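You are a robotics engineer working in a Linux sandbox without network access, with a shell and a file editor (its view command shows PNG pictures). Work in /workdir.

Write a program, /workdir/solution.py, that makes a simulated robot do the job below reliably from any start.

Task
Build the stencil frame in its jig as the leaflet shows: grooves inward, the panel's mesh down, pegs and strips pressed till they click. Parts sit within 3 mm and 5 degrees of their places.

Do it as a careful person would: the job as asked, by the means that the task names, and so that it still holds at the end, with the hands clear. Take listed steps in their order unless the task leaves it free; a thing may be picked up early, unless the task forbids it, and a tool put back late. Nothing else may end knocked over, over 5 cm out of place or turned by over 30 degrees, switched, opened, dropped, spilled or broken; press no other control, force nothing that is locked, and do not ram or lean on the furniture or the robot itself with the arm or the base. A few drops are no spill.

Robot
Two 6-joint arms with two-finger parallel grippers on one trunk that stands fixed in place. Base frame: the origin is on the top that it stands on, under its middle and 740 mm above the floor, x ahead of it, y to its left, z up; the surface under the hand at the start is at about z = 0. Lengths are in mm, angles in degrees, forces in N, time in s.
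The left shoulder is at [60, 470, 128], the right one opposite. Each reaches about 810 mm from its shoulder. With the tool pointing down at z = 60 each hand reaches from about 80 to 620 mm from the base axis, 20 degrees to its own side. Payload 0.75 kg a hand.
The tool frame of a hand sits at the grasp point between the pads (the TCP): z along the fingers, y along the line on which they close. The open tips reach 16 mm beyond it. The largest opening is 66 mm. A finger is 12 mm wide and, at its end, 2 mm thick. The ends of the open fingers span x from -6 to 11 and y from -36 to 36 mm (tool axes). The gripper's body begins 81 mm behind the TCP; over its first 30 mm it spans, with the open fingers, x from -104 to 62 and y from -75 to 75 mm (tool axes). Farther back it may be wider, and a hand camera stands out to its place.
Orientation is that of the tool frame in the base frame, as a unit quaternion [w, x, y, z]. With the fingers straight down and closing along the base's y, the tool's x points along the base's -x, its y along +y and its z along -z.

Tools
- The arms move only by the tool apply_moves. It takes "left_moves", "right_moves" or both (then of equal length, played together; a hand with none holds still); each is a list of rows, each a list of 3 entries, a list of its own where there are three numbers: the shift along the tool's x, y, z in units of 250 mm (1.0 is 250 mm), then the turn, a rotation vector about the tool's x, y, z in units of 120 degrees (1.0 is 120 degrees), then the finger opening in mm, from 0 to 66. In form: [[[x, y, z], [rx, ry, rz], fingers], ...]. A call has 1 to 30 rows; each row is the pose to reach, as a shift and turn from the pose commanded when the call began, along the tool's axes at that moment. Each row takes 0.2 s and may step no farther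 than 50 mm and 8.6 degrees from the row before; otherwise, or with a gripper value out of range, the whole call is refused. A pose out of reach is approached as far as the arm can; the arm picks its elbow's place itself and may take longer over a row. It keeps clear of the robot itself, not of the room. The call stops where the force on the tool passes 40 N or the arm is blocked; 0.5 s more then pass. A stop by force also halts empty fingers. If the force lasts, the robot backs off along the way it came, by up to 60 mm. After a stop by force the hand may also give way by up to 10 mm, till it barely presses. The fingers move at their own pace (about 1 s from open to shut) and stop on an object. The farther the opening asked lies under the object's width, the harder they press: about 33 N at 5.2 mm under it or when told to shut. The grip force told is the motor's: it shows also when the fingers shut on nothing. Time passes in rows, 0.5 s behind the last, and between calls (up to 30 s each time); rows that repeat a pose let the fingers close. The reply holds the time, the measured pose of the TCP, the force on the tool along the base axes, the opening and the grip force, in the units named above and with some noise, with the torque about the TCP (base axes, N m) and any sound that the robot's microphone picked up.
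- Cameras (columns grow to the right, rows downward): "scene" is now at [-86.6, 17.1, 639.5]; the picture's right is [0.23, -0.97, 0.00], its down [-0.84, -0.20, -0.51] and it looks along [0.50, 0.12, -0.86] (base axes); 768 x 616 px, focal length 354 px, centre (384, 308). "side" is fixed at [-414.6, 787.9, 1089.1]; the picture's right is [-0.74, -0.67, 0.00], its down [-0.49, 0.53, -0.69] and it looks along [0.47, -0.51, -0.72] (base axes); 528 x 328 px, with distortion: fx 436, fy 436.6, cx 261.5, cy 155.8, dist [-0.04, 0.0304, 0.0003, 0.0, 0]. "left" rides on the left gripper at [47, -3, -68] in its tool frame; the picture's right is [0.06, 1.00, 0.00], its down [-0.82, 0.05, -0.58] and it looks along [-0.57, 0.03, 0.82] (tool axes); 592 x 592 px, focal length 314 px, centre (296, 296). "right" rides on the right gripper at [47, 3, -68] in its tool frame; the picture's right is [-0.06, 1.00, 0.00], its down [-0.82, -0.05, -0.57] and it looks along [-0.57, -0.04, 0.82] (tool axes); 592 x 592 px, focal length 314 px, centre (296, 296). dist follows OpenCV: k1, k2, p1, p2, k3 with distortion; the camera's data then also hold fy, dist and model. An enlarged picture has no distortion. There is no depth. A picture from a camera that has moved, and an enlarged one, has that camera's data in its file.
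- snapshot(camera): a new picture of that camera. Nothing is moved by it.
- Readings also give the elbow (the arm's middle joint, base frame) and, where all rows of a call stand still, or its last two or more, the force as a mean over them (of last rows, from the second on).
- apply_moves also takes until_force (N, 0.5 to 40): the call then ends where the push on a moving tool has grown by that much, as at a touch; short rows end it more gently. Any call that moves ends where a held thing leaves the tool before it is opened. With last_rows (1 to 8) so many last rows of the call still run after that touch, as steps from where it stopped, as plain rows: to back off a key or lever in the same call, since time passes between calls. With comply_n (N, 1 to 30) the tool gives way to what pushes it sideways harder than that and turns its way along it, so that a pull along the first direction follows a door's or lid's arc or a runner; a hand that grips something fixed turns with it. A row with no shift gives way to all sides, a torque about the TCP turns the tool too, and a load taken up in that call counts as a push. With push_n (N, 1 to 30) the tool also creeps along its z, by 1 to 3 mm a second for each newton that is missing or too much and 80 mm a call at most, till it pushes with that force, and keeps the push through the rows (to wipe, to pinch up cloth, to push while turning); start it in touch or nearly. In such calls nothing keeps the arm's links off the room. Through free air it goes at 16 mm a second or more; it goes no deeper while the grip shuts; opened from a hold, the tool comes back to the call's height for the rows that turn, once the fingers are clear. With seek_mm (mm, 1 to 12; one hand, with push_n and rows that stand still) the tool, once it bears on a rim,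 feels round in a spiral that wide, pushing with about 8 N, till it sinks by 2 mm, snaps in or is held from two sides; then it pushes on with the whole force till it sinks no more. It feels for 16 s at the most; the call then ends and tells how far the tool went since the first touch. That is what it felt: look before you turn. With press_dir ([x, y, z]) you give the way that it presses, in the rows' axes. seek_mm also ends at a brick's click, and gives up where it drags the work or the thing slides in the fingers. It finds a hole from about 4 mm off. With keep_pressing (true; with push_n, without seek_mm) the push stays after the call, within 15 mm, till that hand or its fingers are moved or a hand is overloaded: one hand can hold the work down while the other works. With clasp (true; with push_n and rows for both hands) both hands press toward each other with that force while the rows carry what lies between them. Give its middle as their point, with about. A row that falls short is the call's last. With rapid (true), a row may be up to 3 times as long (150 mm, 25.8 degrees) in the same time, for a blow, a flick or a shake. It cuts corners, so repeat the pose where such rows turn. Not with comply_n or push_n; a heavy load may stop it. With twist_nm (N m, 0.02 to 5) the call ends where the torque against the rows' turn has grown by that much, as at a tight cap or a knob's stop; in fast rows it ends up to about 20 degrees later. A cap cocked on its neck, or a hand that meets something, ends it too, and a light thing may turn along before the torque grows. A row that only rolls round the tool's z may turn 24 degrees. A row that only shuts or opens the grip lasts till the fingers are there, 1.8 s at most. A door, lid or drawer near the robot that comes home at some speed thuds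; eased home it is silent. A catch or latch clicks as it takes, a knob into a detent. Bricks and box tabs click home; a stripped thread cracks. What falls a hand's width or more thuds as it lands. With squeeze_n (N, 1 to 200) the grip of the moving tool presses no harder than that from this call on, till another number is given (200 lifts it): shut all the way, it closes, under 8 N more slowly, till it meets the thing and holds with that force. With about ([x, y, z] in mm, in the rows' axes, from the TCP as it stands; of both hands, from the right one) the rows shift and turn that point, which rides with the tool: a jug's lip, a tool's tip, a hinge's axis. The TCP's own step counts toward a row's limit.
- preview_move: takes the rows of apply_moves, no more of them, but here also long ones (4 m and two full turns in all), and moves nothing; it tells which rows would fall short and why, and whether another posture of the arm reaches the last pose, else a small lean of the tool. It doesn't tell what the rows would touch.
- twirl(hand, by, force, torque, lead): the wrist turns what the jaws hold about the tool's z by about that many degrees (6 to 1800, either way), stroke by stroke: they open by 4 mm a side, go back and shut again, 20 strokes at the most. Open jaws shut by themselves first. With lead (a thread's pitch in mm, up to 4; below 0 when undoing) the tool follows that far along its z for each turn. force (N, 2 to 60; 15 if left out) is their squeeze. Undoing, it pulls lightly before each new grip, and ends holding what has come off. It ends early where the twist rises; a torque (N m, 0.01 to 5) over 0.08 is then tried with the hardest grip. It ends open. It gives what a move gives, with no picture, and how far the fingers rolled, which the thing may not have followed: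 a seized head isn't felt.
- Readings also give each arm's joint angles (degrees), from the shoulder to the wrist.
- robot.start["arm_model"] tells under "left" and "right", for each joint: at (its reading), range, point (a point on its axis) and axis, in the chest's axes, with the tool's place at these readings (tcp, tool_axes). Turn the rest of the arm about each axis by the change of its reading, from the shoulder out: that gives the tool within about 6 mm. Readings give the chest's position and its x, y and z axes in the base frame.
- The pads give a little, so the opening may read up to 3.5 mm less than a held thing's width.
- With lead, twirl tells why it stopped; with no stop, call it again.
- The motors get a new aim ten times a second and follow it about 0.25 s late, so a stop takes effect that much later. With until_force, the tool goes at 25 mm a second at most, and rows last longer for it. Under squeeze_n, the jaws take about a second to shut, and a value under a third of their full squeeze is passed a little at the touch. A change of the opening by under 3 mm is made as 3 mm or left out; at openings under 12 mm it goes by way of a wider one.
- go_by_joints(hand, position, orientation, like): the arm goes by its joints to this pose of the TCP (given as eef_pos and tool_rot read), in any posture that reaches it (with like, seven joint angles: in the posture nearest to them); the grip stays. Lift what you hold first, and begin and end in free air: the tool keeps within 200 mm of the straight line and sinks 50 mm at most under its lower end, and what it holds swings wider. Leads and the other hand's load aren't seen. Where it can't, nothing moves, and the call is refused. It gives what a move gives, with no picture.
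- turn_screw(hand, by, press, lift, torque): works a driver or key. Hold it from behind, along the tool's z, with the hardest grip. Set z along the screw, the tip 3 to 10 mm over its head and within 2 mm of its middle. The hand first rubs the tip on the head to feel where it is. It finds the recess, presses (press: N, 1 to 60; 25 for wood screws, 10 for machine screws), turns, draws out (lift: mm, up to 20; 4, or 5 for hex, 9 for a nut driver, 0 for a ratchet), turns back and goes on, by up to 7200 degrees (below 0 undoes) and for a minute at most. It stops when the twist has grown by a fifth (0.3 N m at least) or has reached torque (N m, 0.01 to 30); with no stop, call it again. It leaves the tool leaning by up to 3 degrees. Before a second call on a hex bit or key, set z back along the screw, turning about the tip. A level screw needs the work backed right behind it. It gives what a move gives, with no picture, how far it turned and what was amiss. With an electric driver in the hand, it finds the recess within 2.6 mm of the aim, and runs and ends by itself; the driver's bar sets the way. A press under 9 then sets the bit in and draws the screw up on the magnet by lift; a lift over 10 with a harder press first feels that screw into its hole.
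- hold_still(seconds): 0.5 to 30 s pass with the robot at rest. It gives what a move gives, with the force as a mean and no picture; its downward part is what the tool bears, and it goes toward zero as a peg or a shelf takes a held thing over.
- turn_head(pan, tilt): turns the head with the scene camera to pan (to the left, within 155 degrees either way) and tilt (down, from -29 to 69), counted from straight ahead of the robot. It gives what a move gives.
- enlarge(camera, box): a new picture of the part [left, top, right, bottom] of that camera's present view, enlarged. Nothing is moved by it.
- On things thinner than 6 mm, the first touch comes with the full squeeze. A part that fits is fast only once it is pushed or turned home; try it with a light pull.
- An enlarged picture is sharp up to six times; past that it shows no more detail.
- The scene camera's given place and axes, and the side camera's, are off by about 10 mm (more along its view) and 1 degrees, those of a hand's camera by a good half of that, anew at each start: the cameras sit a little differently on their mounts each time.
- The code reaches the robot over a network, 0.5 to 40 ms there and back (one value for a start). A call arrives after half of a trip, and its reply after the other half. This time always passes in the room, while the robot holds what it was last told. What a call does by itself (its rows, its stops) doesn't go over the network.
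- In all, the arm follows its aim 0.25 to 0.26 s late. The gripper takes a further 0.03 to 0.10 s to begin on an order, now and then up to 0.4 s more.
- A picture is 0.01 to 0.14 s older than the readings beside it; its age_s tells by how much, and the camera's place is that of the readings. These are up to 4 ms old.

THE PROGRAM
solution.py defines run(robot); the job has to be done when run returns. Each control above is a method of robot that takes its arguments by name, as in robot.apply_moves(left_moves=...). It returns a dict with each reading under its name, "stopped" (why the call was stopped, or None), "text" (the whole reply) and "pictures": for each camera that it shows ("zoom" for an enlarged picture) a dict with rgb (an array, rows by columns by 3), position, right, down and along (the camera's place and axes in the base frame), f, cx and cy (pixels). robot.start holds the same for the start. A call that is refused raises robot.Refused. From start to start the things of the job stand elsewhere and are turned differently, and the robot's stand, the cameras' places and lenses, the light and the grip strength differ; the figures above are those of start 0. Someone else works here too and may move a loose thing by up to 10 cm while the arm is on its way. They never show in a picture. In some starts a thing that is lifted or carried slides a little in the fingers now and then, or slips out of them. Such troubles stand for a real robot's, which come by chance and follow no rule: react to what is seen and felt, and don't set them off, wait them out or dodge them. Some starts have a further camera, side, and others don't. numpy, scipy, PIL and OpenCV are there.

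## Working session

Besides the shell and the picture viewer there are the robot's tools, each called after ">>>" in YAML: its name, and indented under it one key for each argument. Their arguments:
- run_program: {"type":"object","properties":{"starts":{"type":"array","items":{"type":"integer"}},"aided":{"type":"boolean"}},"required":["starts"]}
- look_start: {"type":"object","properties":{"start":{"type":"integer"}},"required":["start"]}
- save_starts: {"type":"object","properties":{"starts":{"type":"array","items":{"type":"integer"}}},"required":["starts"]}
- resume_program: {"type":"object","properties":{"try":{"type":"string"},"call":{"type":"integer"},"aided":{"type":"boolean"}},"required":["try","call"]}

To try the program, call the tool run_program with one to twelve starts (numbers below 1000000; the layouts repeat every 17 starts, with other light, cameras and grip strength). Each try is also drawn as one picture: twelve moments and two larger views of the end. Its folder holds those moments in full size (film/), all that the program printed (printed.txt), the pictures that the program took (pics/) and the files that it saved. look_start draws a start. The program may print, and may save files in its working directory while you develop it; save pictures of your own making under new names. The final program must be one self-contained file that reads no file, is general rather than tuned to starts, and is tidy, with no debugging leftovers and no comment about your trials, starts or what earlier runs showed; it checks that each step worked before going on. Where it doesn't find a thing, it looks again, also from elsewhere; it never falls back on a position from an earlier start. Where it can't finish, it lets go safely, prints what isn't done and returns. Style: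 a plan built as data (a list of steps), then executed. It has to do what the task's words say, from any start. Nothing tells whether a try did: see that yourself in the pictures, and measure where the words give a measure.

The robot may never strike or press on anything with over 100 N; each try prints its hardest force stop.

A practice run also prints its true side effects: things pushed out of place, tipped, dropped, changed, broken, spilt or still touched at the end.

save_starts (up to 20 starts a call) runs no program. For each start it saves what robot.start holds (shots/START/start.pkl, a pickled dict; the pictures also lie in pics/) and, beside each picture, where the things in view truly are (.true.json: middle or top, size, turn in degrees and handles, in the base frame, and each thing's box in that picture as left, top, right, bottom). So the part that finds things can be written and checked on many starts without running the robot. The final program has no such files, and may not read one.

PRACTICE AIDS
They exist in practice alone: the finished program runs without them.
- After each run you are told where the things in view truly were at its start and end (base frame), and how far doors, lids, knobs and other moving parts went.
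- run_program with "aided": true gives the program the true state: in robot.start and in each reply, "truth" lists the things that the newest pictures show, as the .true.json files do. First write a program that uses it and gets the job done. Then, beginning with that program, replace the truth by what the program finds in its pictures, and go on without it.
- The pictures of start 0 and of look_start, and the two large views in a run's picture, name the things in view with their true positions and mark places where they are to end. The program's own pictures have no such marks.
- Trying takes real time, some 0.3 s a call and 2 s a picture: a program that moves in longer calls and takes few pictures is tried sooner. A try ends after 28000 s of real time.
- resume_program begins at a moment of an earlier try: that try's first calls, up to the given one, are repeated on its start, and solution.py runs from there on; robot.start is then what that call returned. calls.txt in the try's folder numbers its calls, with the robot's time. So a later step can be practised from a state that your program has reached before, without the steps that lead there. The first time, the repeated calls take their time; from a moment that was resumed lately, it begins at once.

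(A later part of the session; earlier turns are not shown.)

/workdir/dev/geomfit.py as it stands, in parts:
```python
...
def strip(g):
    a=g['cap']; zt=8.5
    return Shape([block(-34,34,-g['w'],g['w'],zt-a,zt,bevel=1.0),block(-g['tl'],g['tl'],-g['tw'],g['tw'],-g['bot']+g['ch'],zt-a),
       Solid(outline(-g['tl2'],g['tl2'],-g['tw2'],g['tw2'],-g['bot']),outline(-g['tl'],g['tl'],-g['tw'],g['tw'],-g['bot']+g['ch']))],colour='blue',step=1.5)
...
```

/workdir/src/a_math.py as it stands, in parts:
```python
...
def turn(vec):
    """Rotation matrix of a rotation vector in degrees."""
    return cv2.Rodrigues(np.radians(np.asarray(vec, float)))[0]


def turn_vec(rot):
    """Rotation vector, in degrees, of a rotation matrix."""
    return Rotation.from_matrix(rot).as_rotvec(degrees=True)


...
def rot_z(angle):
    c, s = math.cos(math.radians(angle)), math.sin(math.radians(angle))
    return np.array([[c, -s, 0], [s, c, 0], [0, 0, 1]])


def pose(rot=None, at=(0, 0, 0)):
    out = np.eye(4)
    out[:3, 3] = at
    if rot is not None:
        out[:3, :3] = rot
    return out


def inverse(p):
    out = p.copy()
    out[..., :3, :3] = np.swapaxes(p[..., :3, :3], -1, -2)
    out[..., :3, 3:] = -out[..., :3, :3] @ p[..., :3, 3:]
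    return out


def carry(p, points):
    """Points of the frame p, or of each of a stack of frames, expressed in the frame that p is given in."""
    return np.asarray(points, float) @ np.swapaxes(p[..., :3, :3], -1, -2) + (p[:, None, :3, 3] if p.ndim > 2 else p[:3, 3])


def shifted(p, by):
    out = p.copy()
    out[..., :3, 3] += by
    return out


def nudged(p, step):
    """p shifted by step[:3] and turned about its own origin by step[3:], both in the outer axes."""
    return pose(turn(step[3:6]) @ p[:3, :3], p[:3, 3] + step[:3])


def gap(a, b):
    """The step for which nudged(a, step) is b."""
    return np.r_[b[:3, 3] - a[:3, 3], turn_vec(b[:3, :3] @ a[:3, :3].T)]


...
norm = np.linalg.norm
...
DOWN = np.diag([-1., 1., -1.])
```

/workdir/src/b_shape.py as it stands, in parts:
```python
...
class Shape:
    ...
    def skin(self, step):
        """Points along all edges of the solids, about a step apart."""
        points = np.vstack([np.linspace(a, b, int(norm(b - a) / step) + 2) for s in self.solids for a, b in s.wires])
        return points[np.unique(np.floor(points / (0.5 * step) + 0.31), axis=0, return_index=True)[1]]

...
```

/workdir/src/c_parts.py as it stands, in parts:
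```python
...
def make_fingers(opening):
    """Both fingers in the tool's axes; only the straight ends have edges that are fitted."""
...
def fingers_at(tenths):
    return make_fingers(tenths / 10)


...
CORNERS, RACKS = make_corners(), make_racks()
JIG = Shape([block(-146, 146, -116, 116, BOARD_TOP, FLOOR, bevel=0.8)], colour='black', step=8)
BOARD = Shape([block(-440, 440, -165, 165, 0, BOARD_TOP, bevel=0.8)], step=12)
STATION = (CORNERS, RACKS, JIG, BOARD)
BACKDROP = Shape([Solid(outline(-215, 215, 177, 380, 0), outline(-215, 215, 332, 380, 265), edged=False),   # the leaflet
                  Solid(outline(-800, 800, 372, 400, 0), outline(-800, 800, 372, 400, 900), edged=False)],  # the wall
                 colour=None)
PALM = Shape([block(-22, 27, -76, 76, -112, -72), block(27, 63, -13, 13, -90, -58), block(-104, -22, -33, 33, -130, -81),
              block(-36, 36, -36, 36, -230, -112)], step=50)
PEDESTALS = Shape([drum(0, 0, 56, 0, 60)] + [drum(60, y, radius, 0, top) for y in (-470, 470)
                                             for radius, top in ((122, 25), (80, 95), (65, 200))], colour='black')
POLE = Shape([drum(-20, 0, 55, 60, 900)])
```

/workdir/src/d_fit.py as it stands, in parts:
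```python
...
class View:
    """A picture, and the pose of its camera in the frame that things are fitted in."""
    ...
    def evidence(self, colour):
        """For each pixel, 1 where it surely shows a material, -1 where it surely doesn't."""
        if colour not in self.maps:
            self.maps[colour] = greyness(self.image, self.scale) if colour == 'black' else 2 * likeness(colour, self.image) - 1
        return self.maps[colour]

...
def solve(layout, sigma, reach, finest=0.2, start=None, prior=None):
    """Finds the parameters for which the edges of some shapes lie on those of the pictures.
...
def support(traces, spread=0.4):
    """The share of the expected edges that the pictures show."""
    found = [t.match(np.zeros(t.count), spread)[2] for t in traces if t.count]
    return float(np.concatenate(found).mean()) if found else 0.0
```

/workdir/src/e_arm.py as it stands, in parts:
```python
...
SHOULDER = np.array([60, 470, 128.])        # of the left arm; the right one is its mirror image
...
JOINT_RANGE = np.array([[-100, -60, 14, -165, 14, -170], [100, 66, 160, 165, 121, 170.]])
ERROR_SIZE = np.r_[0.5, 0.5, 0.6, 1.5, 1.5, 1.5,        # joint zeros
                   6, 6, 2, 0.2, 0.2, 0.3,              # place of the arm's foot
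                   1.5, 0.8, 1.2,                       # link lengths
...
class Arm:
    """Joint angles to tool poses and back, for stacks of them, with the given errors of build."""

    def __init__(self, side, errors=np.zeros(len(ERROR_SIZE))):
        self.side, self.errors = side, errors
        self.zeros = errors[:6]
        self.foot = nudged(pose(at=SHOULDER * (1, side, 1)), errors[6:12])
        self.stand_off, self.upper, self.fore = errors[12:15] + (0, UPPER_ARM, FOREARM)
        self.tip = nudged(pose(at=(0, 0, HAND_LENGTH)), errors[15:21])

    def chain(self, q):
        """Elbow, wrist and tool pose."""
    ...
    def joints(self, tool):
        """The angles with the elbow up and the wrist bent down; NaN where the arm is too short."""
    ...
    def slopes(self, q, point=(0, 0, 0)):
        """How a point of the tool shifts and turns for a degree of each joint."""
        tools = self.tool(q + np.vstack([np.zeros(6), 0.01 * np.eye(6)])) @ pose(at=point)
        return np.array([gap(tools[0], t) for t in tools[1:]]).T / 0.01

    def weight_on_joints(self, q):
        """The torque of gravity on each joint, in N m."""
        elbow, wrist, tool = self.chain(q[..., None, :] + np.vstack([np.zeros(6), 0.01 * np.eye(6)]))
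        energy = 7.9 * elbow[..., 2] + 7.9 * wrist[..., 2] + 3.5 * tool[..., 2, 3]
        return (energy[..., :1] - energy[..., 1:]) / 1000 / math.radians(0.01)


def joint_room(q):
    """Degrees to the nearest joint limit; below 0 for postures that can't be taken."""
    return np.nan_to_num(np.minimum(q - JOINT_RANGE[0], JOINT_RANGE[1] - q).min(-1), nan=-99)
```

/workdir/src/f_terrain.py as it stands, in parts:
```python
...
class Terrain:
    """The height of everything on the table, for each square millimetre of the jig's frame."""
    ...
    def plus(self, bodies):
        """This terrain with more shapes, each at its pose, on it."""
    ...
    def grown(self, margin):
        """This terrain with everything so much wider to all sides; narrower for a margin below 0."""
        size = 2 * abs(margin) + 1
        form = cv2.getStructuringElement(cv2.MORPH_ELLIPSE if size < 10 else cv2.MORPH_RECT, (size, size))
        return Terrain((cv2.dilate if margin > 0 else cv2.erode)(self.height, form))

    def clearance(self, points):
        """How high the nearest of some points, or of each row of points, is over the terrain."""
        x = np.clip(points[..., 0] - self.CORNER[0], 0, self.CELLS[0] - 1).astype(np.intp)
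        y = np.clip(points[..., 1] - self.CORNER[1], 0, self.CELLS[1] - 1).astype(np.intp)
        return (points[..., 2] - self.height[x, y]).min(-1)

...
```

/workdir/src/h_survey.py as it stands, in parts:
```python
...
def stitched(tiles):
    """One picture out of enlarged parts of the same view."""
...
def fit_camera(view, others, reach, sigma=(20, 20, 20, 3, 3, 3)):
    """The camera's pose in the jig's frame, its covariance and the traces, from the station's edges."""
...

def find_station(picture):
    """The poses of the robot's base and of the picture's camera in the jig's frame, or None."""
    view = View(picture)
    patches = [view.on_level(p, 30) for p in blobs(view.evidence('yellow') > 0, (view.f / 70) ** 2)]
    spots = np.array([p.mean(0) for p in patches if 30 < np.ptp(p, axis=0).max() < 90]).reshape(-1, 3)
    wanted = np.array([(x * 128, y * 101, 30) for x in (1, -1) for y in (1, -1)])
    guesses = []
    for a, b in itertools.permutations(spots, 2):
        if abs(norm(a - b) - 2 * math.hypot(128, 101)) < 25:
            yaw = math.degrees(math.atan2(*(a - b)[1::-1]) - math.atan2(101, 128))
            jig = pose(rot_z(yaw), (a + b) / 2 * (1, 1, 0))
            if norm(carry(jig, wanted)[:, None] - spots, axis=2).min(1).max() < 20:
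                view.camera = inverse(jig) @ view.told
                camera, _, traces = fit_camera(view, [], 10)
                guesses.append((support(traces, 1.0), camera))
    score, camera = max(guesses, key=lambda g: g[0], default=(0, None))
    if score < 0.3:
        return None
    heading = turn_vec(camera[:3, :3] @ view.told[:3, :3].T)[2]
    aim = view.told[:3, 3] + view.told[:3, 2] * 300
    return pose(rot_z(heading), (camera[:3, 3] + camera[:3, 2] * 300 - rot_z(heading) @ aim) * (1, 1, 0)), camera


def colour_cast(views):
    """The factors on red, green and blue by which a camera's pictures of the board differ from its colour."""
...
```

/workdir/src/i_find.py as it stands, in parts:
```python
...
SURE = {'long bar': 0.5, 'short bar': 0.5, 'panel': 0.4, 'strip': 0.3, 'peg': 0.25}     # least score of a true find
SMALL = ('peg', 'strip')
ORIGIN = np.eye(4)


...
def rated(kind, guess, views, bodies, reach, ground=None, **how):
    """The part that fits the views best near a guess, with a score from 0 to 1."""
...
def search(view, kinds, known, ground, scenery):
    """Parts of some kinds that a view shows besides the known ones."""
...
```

```bash
cd /workdir && export OMP_NUM_THREADS=1 OPENBLAS_NUM_THREADS=1
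python3 - <<'E'
p='/workdir/src/e_arm.py'; s=open(p).read()
s=s.replace("""                   6, 6, 2, 0.2, 0.2, 0.3,              # place of the arm's foot""","""                   14, 14, 2, 0.2, 0.2, 1.0,            # place of the arm's foot beside the jig""")
s=s.replace("""    def __init__(self, side, errors=np.zeros(len(ERROR_SIZE))):
        self.side, self.errors = side, errors
""","""    def __init__(self, side, base=ORIGIN, errors=0 * ERROR_SIZE):
        self.side, self.base, self.errors = side, base, errors
""")
s=s.replace("self.foot = nudged(pose(at=SHOULDER * (1, side, 1)), errors[6:12])","self.foot = nudged(base @ pose(at=SHOULDER * (1, side, 1)), errors[6:12])")
s=s.replace("""errors[15:21])
""","""errors[15:21])
        self.mount = nudged(CAMERA_MOUNT[side], errors[21:])
""")
s=s.replace("ERROR_SIZE = ","""CAMERA_MOUNT = {1: pose(turn((-28.08, -26.45, 83.6)), (45.7, -4.3, -68.65)),
                -1: pose(turn((-26.87, -28.56, 90.22)), (46.88, 3.48, -68.25))}
ERROR_SIZE = """)
s=s.replace("return np.array([gap(tools[0], t) for t in tools[1:]]).T / 0.01","return gap(tools[0], tools[1:]).T / 0.01")
s+='''

def calibrated(arm, sightings):
    """The arm whose errors explain best where its camera was found: joint angles, pose and covariance for each."""
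    q, found = np.array([s[0] for s in sightings]), np.array([s[1] for s in sightings])
    floor = np.diag([0.25, 0.25, 0.25, 0.06, 0.06, 0.06]) ** 2
    whiten = np.array([np.linalg.inv(np.linalg.cholesky(3 * s[2] + floor)) for s in sightings])

    def misses(errors):
        tried = Arm(arm.side, arm.base, errors)
        return (whiten @ gap(tried.tool(q) @ tried.mount, found)[..., None])[..., 0]

    errors, weight = arm.errors, np.ones(len(q))
    for _ in range(3):
        miss = misses(errors)
        slope = np.stack([(miss - misses(errors + d)) / 0.01 for d in np.diag(ERROR_SIZE) * 0.01], -1)
        for _ in range(4):
            normal = np.eye(len(errors)) + np.einsum('n,nij,nik->jk', weight, slope, slope)
            step = np.linalg.solve(normal, np.einsum('n,nij,ni->j', weight, slope, miss) - errors / ERROR_SIZE)
            weight = 1 / (1 + ((miss - slope @ step) ** 2).sum(1) / 15)
        errors = errors + step * ERROR_SIZE
    return Arm(arm.side, arm.base, errors), weight
'''
open(p,'w').write(s)
p='/workdir/src/a_math.py'; s=open(p).read()
s=s.replace('''    """The step for which nudged(a, step) is b."""
    return np.r_[b[:3, 3] - a[:3, 3], turn_vec(b[:3, :3] @ a[:3, :3].T)]''','''    """The step for which nudged(a, step) is b; also for stacks of poses."""
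    return np.concatenate([b[..., :3, 3] - a[..., :3, 3], turn_vec(b[..., :3, :3] @ np.swapaxes(a[..., :3, :3], -1, -2))], -1)''')
s=s.replace("DOWN = ","ORIGIN = np.eye(4)\nDOWN = ")
open(p,'w').write(s)
p='/workdir/src/i_find.py'; s=open(p).read()
s=s.replace("ORIGIN = np.eye(4)\n",""); open(p,'w').write(s)
p='/workdir/src/h_survey.py'; s=open(p).read()
s=s.replace('''def find_station''','''def aimed(view):
    """The view's camera, turned so that the jig's corners fall on the yellow in its picture."""
    pixels = view.pixels(CORNERS.skin(4)[CORNERS.skin(4)[:, 2] > 31])
    yellow = cv2.copyMakeBorder(cv2.GaussianBlur(np.maximum(view.evidence('yellow'), 0), (0, 0), 3), 1, 1, 1, 1, cv2.BORDER_CONSTANT)
    shifts = np.array(list(itertools.product(range(-75, 76, 3), repeat=2)))
    column, row = np.moveaxis(np.clip(pixels + shifts[:, None] + 1, 0, view.size + 1).astype(int), -1, 0)
    right, down = shifts[yellow[row, column].sum(1).argmax()] * 180 / math.pi / view.f
    return view.camera @ pose(turn((down, -right, 0)))


def find_station''')
open(p,'w').write(s)
E
cat > src/g_hand.py <<'E'
# ---------------------------------------------------------------- driving one arm

SAG = np.array([0, 0.21, 0.12, 0.65, 0.5, 0])               # degrees for each N m of the arm's weight
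STICKING = np.array([0.18, 0.62, 0.58, 0.2, 0.3, 0.27])     # degrees that a joint trails its command
SCATTER = np.array([0.1, 0.14, 0.2, 0.15, 0.18, 0.18])      # how exactly a joint goes where it is sent
STIFFNESS = np.array([2.0, 2.0, 2.5, 0.9, 0.9, 0.5])        # N m for each degree
JOINT_SETS = np.array(list(itertools.product((False, True), repeat=6)))[1:]
WIDE = 66.0


class Trouble(Exception):
    """A step did not go as planned."""


class Hand:
    """One arm: keeps track of its command, and makes up for the sag and friction of its joints."""

    def __init__(self, robot, name):
        self.robot, self.name = robot, name
        self.side = 1 if name == 'left' else -1
        self.signs = np.array([-1, 1, 1, -1, 1, -1]) if name == 'left' else np.ones(6)
        self.nominal = self.arm = Arm(self.side)
        self.learnt = np.zeros((2, 6))
        self.sightings, self.tint = [], np.ones(3)
        self.held, self.grip = None, ORIGIN         # the part in the fingers, and the tool's pose in that part's frame
        self.read(robot.start)
        self.asked = WIDE if self.opening > 60 else self.opening
        self.command, self.sure = self.nominal.tool(self.q), False

    def read(self, reply):
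        """Takes the joint angles that agree best with all readings."""
        self.reply = reply
        q = np.delete(reply[self.name + '_joint angles'], 2) * self.signs
        told = pose(Rotation.from_quat(np.roll(reply[self.name + '_tool_rot'], -1)).as_matrix(), reply[self.name + '_eef_pos'])
        trust = np.array([1, 1, 1, 1.2, 1.2, 1.2])
        rows = np.vstack([self.nominal.slopes(q) * trust[:, None], 1.6 * np.eye(6)])
        self.q = q + np.linalg.lstsq(rows, np.r_[gap(self.nominal.tool(q), told) * trust, np.zeros(6)], rcond=None)[0]
        self.opening = reply[self.name + '_grip_width']

    @property
    def tool(self):
        return self.arm.tool(self.q)

    def gripper(self):
        """The shapes of the gripper, each with its pose."""
        return [(fingers_at(round(self.opening * 2) * 5), self.tool), (PALM, self.tool)]

    def picture(self):
        """A view from the hand's camera, at the place where the arm's model puts it."""
        picture = self.robot.snapshot(camera=self.name)['pictures'][self.name]
        view = View(picture, tint=self.tint)
        self.q = self.nominal.joints(view.told @ inverse(self.nominal.mount))
        view.camera = self.tool @ self.arm.mount
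        view.hiding = [(self.gripper()[0][0], inverse(self.arm.mount), 1.5)]
        return view

    def trail(self, q, way):
        """How far the joints end from their command after going up (1), down (-1) or nowhere (0)."""
        weight = self.nominal.weight_on_joints(q)
        sticking = STICKING + np.abs(weight) * (0, 0.087, 0, 0.1, 0.1, 0)
        return SAG * weight - way * sticking + (self.learnt[0] * (1 - way) + self.learnt[1] * (1 + way)) / 2

    def learn(self, goal, way, gain):
        miss = np.clip(self.q - goal, -1, 1)
        self.learnt += gain * miss * [way < 0, way > 0]

    def anchor(self, q):
        """Goes to a posture in free air by a call that leaves no doubt about the command."""
        command = self.nominal.tool(q)
        self.read(self.robot.go_by_joints(hand=self.name, position=command[:3, 3].tolist(),
                                          orientation=np.roll(Rotation.from_matrix(command[:3, :3]).as_quat(), 1).tolist(),
                                          like=np.insert(q * self.signs, 2, 0).tolist()))
        self.command, self.sure = command, not self.reply['stopped']

    def send(self, commands, **how):
        """Plays commanded joint angles, one set a row. Tells whether they ran to their end."""
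        poses = self.nominal.tool(np.array(commands))
        for first in range(0, len(poses), 30):
            steps = inverse(self.command) @ poses[first:first + 30]
            rows = [[(s[:3, 3] / 250).tolist(), (turn_vec(s[:3, :3]) / 120).tolist(), float(self.asked)] for s in steps]
            self.read(self.robot.apply_moves(**{self.name + '_moves': rows}, **how))
            self.command = poses[first:first + 30][-1]
            if self.reply['stopped']:
                self.command, self.sure = self.nominal.tool(self.q - self.trail(self.q, 0)), False
                return False
        return True

    def follow(self, path, rest=0):
        """Takes the joints through the postures of a path, one a row."""
        path = np.array(path)
        moves = np.diff(np.vstack([self.q, path]), axis=0)
        ways = np.sign(moves) * (np.abs(np.cumsum(moves[::-1], 0)[::-1]) + np.abs(np.cumsum(moves, 0)) > 0.2)
        commands = path - self.trail(path, ways)
        done = self.send(list(commands) + [commands[-1]] * rest)
        if done and np.abs(self.q - path[-1]).max() < 1.5:
            self.learn(path[-1], ways[-1], 0.3)
        return done

    def line(self, goal, step=25):
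        """The postures along the straight way to a pose of the tool, slowing toward its end."""
        way = gap(self.tool, goal)
        count = math.ceil(max(norm(way[:3]) / step, norm(way[3:]) / 5, 1)) + 1
        shares = np.minimum((np.arange(count) + 1) / (count - 0.7), 1)
        return self.arm.joints(np.array([nudged(self.tool, way * share) for share in shares]))

    def slide(self, goal, step=25, rest=0):
        path = self.line(goal, step)
        if joint_room(path).min() < -5:
            raise Trouble(f'the {self.name} arm cannot go that way')
        return self.follow(path, rest)

    def set_fingers(self, opening, rest=0):
        self.asked = float(np.clip(opening, 0, WIDE))
        return self.send([self.nominal.joints(self.command)] * (1 + rest))

    def settle(self, goal, point, slack, tries=10):
        """Brings a point of the tool to its goal by the fewest and finest joints. Gives what is left, in slacks."""
        for attempt in range(tries + 1):
            miss = gap(self.tool @ pose(at=point), goal @ pose(at=point)) / slack
            left = max(norm(miss[:2]), np.abs(miss[2:]).max())
            if left < 1 + 0.1 * attempt or attempt == tries:
                return left
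            slopes = self.arm.slopes(self.q, point) / np.array(slack)[:, None]
            best = math.inf, np.zeros(6)
            for used in JOINT_SETS:
                step = np.zeros(6)
                step[used] = np.linalg.lstsq(slopes[:, used], miss, rcond=None)[0]
                cost = norm(miss - slopes @ step) ** 2 + 0.4 * norm(slopes * SCATTER * used) ** 2
                if cost < best[0] and np.abs(step).max() < 4:
                    best = cost, step
            aim, way = self.q + best[1], np.sign(best[1])
            if not self.send([aim - self.trail(aim, way)] * 3):
                return math.inf
            self.learn(aim, way, 0.5)
E
cat > src/j_room.py <<'E'
# ---------------------------------------------------------------- keeping clear

FINGER = make_fingers(0).skin(3)
FINGER = np.vstack([FINGER[FINGER[:, 2] > -12], make_fingers(0).skin(9)])
FINGER = FINGER[FINGER[:, 1] >= 0]
PALM_SKIN = PALM.skin(22)
ARM_RADIUS = 45


def finger_points(opening):
    one = FINGER + (0, opening / 2, 0)
    return np.vstack([one, one * (1, -1, 1)])


def apart(tools, opening, bodies):
    """How far the fingers and the palm, at each of some tool poses, stay from some bodies."""
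    out = np.full((2, len(tools)), np.inf)
    for shape, at in bodies:
        local = inverse(at) @ tools
        near = np.flatnonzero(norm(local[:, :3, 3] - shape.centre, axis=1) < shape.radius + 260)
        for row, points in zip(out, (finger_points(opening), PALM_SKIN)):
            if len(near):
                distance = shape.distance(carry(local[near], points).reshape(-1, 3)).reshape(len(near), -1).min(1)
                row[near] = np.minimum(row[near], distance)
    return out


class Room:
    """The terrain with the margins that the parts of an arm keep from it."""

    def __init__(self, terrain):
        self.terrain = terrain

    @functools.lru_cache(maxsize=8)
    def wider(self, margin):
        return self.terrain.grown(margin)

    def for_fingers(self, tools, opening, margin):
        return self.wider(margin).clearance(carry(tools, finger_points(opening)))

    def for_arm(self, arm, postures):
        """The height that is to spare under the palm and the forearm, for each posture."""
        elbow, wrist, tools = arm.chain(postures)
        forearm = wrist[:, None] + (elbow - wrist)[:, None] * np.linspace(0, 0.8, 5)[:, None]
        return np.minimum(self.wider(12).clearance(carry(tools, PALM_SKIN)),
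                          self.wider(ARM_RADIUS).clearance(forearm) - ARM_RADIUS)

    def for_travel(self, hand, postures, bodies=()):
        """The room that a hand and its load have at each posture, over the terrain and beside some bodies."""
        tools = hand.arm.tool(postures)
        opening = max(hand.opening, hand.asked)
        room = np.minimum(self.for_fingers(tools, opening, 12), self.for_arm(hand.arm, postures))
        room = np.minimum(room, apart(tools, opening, bodies).min(0))
        if hand.held:
            load = carry(tools @ inverse(hand.grip), hand.held.shape.skin(10))
            room = np.minimum(room, self.wider(12).clearance(load))
            for shape, at in bodies:
                room = np.minimum(room, shape.distance(carry(inverse(at), load.reshape(-1, 3))).reshape(len(load), -1).min(1))
        return room


def rows_through(arm, postures, pace=1.0):
    """Rows along straight ways, in joint angles, from posture to posture; gentle at both ends."""
    postures = np.array(postures)
    fine = np.vstack([np.linspace(a, b, 25)[:-1] for a, b in zip(postures, postures[1:])] + [postures[-1:]])
    tools = arm.tool(fine)
    steps = gap(tools[:-1], tools[1:])
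    cost = np.max([norm(steps[:, :3], axis=1) / 40, norm(steps[:, 3:], axis=1) / 7, np.abs(np.diff(fine, axis=0)).max(1) / 12], 0)
    length = np.r_[0, np.cumsum(cost / pace + 1e-9)]
    pitch = np.r_[0.5, np.ones(max(math.ceil(length[-1] - 1.3), 0)), 0.55, 0.25]
    marks = np.cumsum(pitch) / pitch.sum() * length[-1]
    return np.array([np.interp(marks, length, joint) for joint in fine.T]).T


def route(hand, goal, room, bodies, detours):
    """Rows that take a hand to a posture clear of everything, or None."""
    ends = room.for_travel(hand, np.array([hand.q, goal]), bodies)
    for via in [[]] + [[q] for q in detours]:
        for lift in (0, 5, 10, 18, 28):
            raised = [np.maximum(q - (0, lift, 0, 0, 0, 0), np.minimum(q, JOINT_RANGE[0])) for q in [hand.q] + via + [goal]]
            postures = [hand.q] + raised + [goal]
            checked = rows_through(hand.arm, postures, 0.4)
            points = hand.arm.tool(np.vstack([hand.q, checked]))[:, :3, 3]
            come = norm(points[1:] - points[0], axis=1)
            wanted = np.min([np.full(len(checked), 22), ends[0] - 3 + come / 6, ends[1] - 3 + norm(points[1:] - points[-1], axis=1) / 6], 0)
            if (room.for_travel(hand, checked, bodies) >= wanted).all():
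                return rows_through(hand.arm, postures, 0.8 if hand.held else 1)
    return None
E
cat > src/l_cell.py <<'E'
# ---------------------------------------------------------------- the robot and what it knows

class Cell:
    """Both hands, the head camera and all that is known about the table."""

    def __init__(self, robot):
        self.robot = robot
        self.hands = [Hand(robot, name) for name in ('left', 'right')]
        self.parts = []
        self.head = None            # the head camera's pose in the jig's frame

    def other(self, hand):
        return self.hands[hand is self.hands[0]]

    # -- what is where

    def loose(self, kind=None):
        return [p for p in self.parts if p.place is None and kind in (None, p.kind) and all(p is not h.held for h in self.hands)]

    def lying(self, but=None):
        return [p for p in self.parts if p is not but and all(p is not h.held for h in self.hands)]

    def bodies(self, but=None):
        return self.scenery + [p.body for p in self.lying(but)]

    def room(self, but=None):
        return Room(self.fixed.plus(p.body for p in self.lying(but)))

    # -- getting about

    @staticmethod
    def parked(hand):
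        return hand.nominal.joints(pose(rot_z(15 * hand.side) @ DOWN, (311, 537 * hand.side, 300)))

    def travel(self, hand, goal, bodies=None):
        """Takes a hand to a posture, clear of the table, the other hand and its load."""
        other = self.other(hand)
        if bodies is None:
            bodies = other.gripper() + ([(other.held.shape, other.tool @ inverse(other.grip))] if other.held else [])
        detours = [hand.nominal.joints(pose(rot_z(-50 * hand.side) @ DOWN, (280, 230 * hand.side, 280))), self.parked(hand)]
        for _ in range(3):
            if not hand.sure:
                hand.anchor(hand.q - hand.trail(hand.q, 0))
            rows = route(hand, goal, self.room(), bodies, detours)
            if rows is None:
                break
            if hand.follow(rows) and np.abs(hand.q - goal).max() < 4:
                return
            hand.sure = False
        raise Trouble(f'the {hand.name} arm found no clear way')

    def park(self, hand):
        if np.abs(hand.q - self.parked(hand)).max() > 4:
            self.travel(hand, self.parked(hand))

    # -- looking over the table

    def head_picture(self, pixels):
        """An enlarged picture of the part of the head camera's view that holds some pixels."""
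        (left, top), (right, bottom) = np.clip([pixels.min(0), pixels.max(0)], 0, self.head_size)
        columns, rows = math.ceil((right - left) / 200), math.ceil((bottom - top) / 160)
        width = min(max((right - left) / columns, (bottom - top) / rows * 1.25), self.head_size[0] / columns)
        xs = np.linspace(left, max(right - width, 0), columns).clip(0, self.head_size[0] - width - 2)
        ys = np.linspace(top, max(bottom - width * 0.8, 0), rows).clip(0, self.head_size[1] - width * 0.8 - 2)
        return stitched([self.robot.enlarge(camera='scene', box=[int(x), int(y), int(x) + int(width) + 2, int(y) + int(width * 0.8) + 2])
                         ['pictures']['zoom'] for y in ys for x in xs])

    def set_up(self):
        """Parks the arms, finds the jig and measures how each arm and its camera are really built."""
        for hand in self.hands:
            hand.anchor(self.parked(hand))
        for pan, tilt in ((0, 52), (0, 44), (20, 52), (-20, 52)):
            self.robot.turn_head(pan=pan, tilt=tilt)
            whole = View(self.robot.snapshot(camera='scene')['pictures']['scene'])
            self.head_size = whole.size
            self.table_pixels = whole.pixels([(x, y, 20) for x, y in ((40, 430), (200, 660), (750, 660)) for y in (y, -y)])
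            picture = self.head_picture(self.table_pixels)
            station = find_station(picture)
            if station:
                break
        else:
            raise Trouble('the jig is not to be seen')
        base, camera = station
        self.head_tint = colour_cast([View(picture, camera)])
        self.head = fit_camera(View(picture, camera, tint=self.head_tint), [], 1.5)[0]
        self.scenery = [(shape, ORIGIN) for shape in (CORNERS, RACKS, JIG, BACKDROP)] + [(PEDESTALS, base)]
        self.fixed = Terrain().plus([(BOARD, ORIGIN), (POLE, base)] + self.scenery)
        self.ground = Terrain().plus((shape, ORIGIN) for shape in STATION).grown(-3)
        self.survey(picture)
        for hand in self.hands:
            hand.arm = Arm(hand.side, base)
        for hand in self.hands:
            self.calibrate(hand)

    def survey(self, picture=None):
        """Looks over the whole table: keeps the parts that are still there and seeks the others."""
        if picture is None:
            for hand in self.hands:
                self.park(hand)
            picture = self.head_picture(self.table_pixels)
        view = View(picture, self.head, tint=self.head_tint)
        for part in self.loose():
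            again = rated(part.kind, part.pose, [view], self.bodies(part), 2, self.ground)
            if again.score < SURE[part.kind] or norm(gap(again.pose, part.pose)[:3]) > 6:
                self.parts.remove(part)
        for kinds in (('long bar', 'short bar', 'panel'), ('strip',), ('peg',)):
            self.parts += search(view, kinds, self.parts, self.ground, self.scenery)

    # -- calibration

    def calibration_postures(self, hand, count):
        """Postures, as unlike each other as can be, from which the camera sees the jig; the first from afar."""
        rng, room = np.random.default_rng(1), self.room()
        marks = np.array([(0, 0, 30), (-hand.side * 110, 70, 30), (-hand.side * 110, -70, 30), (hand.side * 90, 0, 30)])
        reach = rng.uniform(190, 340, 1500)
        tools = np.array([pose(turn(np.r_[rng.normal(0, 24, 2), 0]) @ rot_z(rng.uniform(0, 360)) @ DOWN) for _ in reach])
        cameras = tools @ hand.arm.mount
        tools = shifted(tools, rng.choice(marks, len(reach)) - cameras[:, :3, 3] - cameras[:, :3, 2] * reach[:, None])
        postures = hand.arm.joints(tools)
        good = np.flatnonzero((joint_room(postures) > 8) & (cameras[:, 2, 2] < -0.6))
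        good = good[(room.for_fingers(tools[good], WIDE, 45) > 55) & (room.for_arm(hand.arm, postures[good]) > 70)
                    & (room.wider(45).clearance(carry(tools[good], PALM_SKIN)) > 40)]
        postures, spread = postures[good], np.array([20, 20, 30, 35, 25, 70])
        chosen = [postures[np.argmax(reach[good] - 400 * cameras[good, 2, 2])]]
        while len(chosen) < count:
            chosen.append(postures[norm((postures[:, None] - chosen) / spread, axis=2).min(1).argmax()])
        ordered = [chosen.pop(0)]
        while chosen:
            ordered.append(chosen.pop(np.abs(chosen - ordered[-1]).max(1).argmin()))
        return ordered

    def sight(self, hand, view, reach):
        """Adds what a view shows of the station to the hand's calibration, and corrects the view by it."""
        camera, covariance, traces = fit_camera(view, [p.body for p in self.lying()], reach)
        good = support(traces) > 0.4 and sum(t.count for t in traces) > 40
        if good:
            hand.sightings.append((hand.q, camera, covariance))
            hand.arm = calibrated(hand.arm, hand.sightings)[0]
        view.camera = hand.tool @ hand.arm.mount
        return good

    def calibrate(self, hand):
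        views = []
        for q in self.calibration_postures(hand, 9):
            self.travel(hand, q)
            view = hand.picture()
            view.camera = aimed(view) if len(views) < 4 else view.camera
            if self.sight(hand, view, 8 if len(views) < 5 else 4):
                views.append(view)
        if len(views) < 5:
            raise Trouble(f'the {hand.name} camera cannot make out the jig')
        hand.tint = colour_cast(views)
        self.park(hand)
E
cat > exp/log.py <<'E'
import pickle as _pickle, time as _time, traceback as _traceback
np.set_printoptions(precision=2, suppress=True, linewidth=190)
_OUT = [None]
def say(*a):
    if _OUT[0] is None: _OUT[0] = open('out.txt', 'w')
    print(*[round(float(x), 2) if isinstance(x, (float, np.floating)) else x for x in a], file=_OUT[0], flush=True)
class _Logged:
    def __init__(s, r):
        s.r = r; s.start = r.start; s.Refused = r.Refused; s.n = 0; s.f = open('calls.pkl', 'wb'); s.clock = 0; s.put('start', {}, r.start)
    def put(s, name, kw, rep):
        if isinstance(rep, dict):
            s.clock = rep.get('clock', s.clock)
            rep = dict(rep, pictures={k: dict(p, rgb=cv2.imencode('.png', p['rgb'])[1] if name == 'start' else None) for k, p in (rep.get('pictures') or {}).items()})
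        _pickle.dump((name, kw, rep), s.f); s.f.flush()
    def __getattr__(s, name):
        def call(**kw):
            try: rep = getattr(s.r, name)(**kw)
            except s.Refused as e: s.put(name, kw, str(e)); say('REFUSED', name, e); raise
            s.n += 1; s.put(name, kw, rep)
            if rep.get('stopped'): say('  STOP', s.n, rep['stopped'])
            for l in rep['text'].split('\n'):
                if l.split(':')[0] not in rep and l.strip() and name not in ('snapshot', 'enlarge'): say('  TEXT', s.n, l[:200])
            for k in rep:
                if 'sound' in k and rep[k]: say('  SOUND', s.n, k, rep[k])
            return rep
        return call
ROBOT = [None]
def _wrap(f):
    def run(robot):
        ROBOT[0] = r = _Logged(robot); t = _time.time()
        try: f(r)
        except BaseException: say(_traceback.format_exc())
        say('END calls', r.n, 'clock', r.clock, 'wall', _time.time() - t, 'cpu', _time.process_time())
    return run
E
cat > exp/e1.py <<'E'
def run(robot):
    c = Cell(robot); c.set_up()
    say([(p.kind, p.pose[:3, 3].round(), round(p.score, 2)) for p in c.parts])
    for h in c.hands:
        arm, w = calibrated(h.arm, h.sightings); say(h.name, arm.errors, w, h.tint)
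        for i, s in enumerate(h.sightings):
            a = calibrated(arm, h.sightings[:i] + h.sightings[i + 1:])[0]
            say('  ', s[0].round(), gap(arm.tool(s[0]) @ arm.mount, s[1]), 'loo', gap(a.tool(s[0]), arm.tool(s[0]))[:3], np.sqrt(s[2].diagonal())[:3])
    h = c.hands[1]; h.set_fingers(0)
    for lean in ((0, 0), (0, 45), (0, -45), (0, 60), (25, 0)):
        for yaw in (90, 45, 135, 0, 180, 225, -45, -90):
            M = pose(rot_z(yaw) @ DOWN @ turn((lean[0], lean[1], 0)))
            M = shifted(M, (90, -20, 23 + 25) - M[:3, :3] @ (3.5, 0, 16)); q = h.arm.joints(M)
            if joint_room(q) > 5 and c.room().for_arm(h.arm, np.array([h.arm.joints(shifted(M, (0, 0, -25)))]))[0] > 8: break
        else: continue
        c.travel(h, q); say('lean', lean, yaw)
        for z in (12, 9, 6, 4, 2, 0, -2, -4, -6, -9):
            h.follow([h.arm.joints(shifted(M, (0, 0, z - 25)))], 2)
            say('  ', z, carry(h.tool, (3.5, 0, 16)) - (90, -20, 23), h.reply['right_ft_force'], h.opening)
        h.slide(M)
    c.park(h)
run = _wrap(run)
E
python3 dev/build.py exp/log.py exp/e1.py; cat > /tmp/a.py <<'E'
import sys; sys.path.insert(0,'/workdir/dev')
from load import *
ST=pickle.load(open('/workdir/dev/station.pkl','rb'))
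for s in (2,5,6):
    class R: start=pickle.load(open(f'/workdir/shots/{s}/start.pkl','rb'))
    c=Cell(R); base=ST[s][0]
    c.scenery = [(shape, ORIGIN) for shape in (CORNERS, RACKS, JIG, BACKDROP)] + [(PEDESTALS, base)]
    t=time.time(); c.fixed = Terrain().plus([(BOARD, ORIGIN), (POLE, base)] + c.scenery); print(time.time()-t,len(FINGER),len(PALM_SKIN))
    for h in c.hands: h.arm=Arm(h.side,base); h.q=c.parked(h)
    for h in c.hands:
        t=time.time(); Q=c.calibration_postures(h,9); n=[]
        for q in Q:
            r=route(h,q,c.room(),c.other(h).gripper(),[]); n.append(r if r is None else len(r)); h.q=q
        print(np.array(Q).round().T,n,time.time()-t) if s==5 else print(n); h.q=c.parked(h)
E
python3 /tmp/a.py
```

```text
1395 lines
0.04191470146179199 140 152
[24, 9, 14, 15, 36, 16, 10, 17, 45]
[16, 15, 9, 12, 20, 12, 16, 17, 51]
0.03677225112915039 140 152
[[ -29.  -82.  -68.  -19.  -86.  -19.   13.  -74.  -33.]
 [  14.   48.  -13.  -33.   -3.    8.  -38.  -15.   50.]
 [  66.   43.  138.  139.  111.   99.  146.  117.   29.]
 [  24.   63.   75.  -12.   24.  -23.  -74.   20.  -33.]
 [  97.  108.   27.   35.  112.   66.   56.   38.  101.]
 [ 111.  109.  138.  117.  -28.  -99.  -68. -145. -160.]] [24, 12, 14, 22, 18, 25, 10, 14, 14] 0.3746378421783447
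[[  66.   29.   48.   74.   59.   79.   62.   46.   61.]
 [  25.   37.   55.   17.   44.   22.   48.   -1.   35.]
 [  58.   54.   26.   86.   27.   91.   42.  108.   77.]
 [   6.   61.   47.  -15.  -21.  -52.   -3.   47.   89.]
 [  63.   68.  109.   67.  100.   34.   49.   66.   29.]
 [ 160.  123.   47.   -1.  -63. -135. -138.    9.   38.]] [20, 9, 18, 16, 8, 21, 10, 30, 11] 0.3528633117675781
0.03245401382446289 140 152
[19, 8, 18, 17, 22, 13, 7, 10, 11]
[32, 11, 11, 14, 15, 28, 8, 13, 12]
```

```bash
cd /workdir; ls; wc -l src/* exp/* dev/*
```

```text
dev
exp
pics
runs
shots
solution.py
src
start0
      8 src/0_head.py
     88 src/a_math.py
    108 src/b_shape.py
     91 src/c_parts.py
    208 src/d_fit.py
    101 src/e_arm.py
     53 src/f_terrain.py
    134 src/g_hand.py
     84 src/h_survey.py
    197 src/i_find.py
     88 src/j_room.py
    153 src/l_cell.py
     22 exp/e1.py
     34 exp/log.py
     21 exp/servo.py
     18 exp/steps.py
      0 dev/__pycache__
    306 dev/armdata.pkl
     32 dev/armdata.py
     26 dev/armfit.py
     25 dev/armfit2.py
      7 dev/build.py
      2 dev/geom.py
     94 dev/geomfit.py
     61 dev/kin0.py
     25 dev/load.py
     20 dev/play.py
      8 dev/plot.py
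     11 dev/sheet.py
      7 dev/station.pkl
     26 dev/stiff.py
     33 dev/t_survey.py
   2091 total
```

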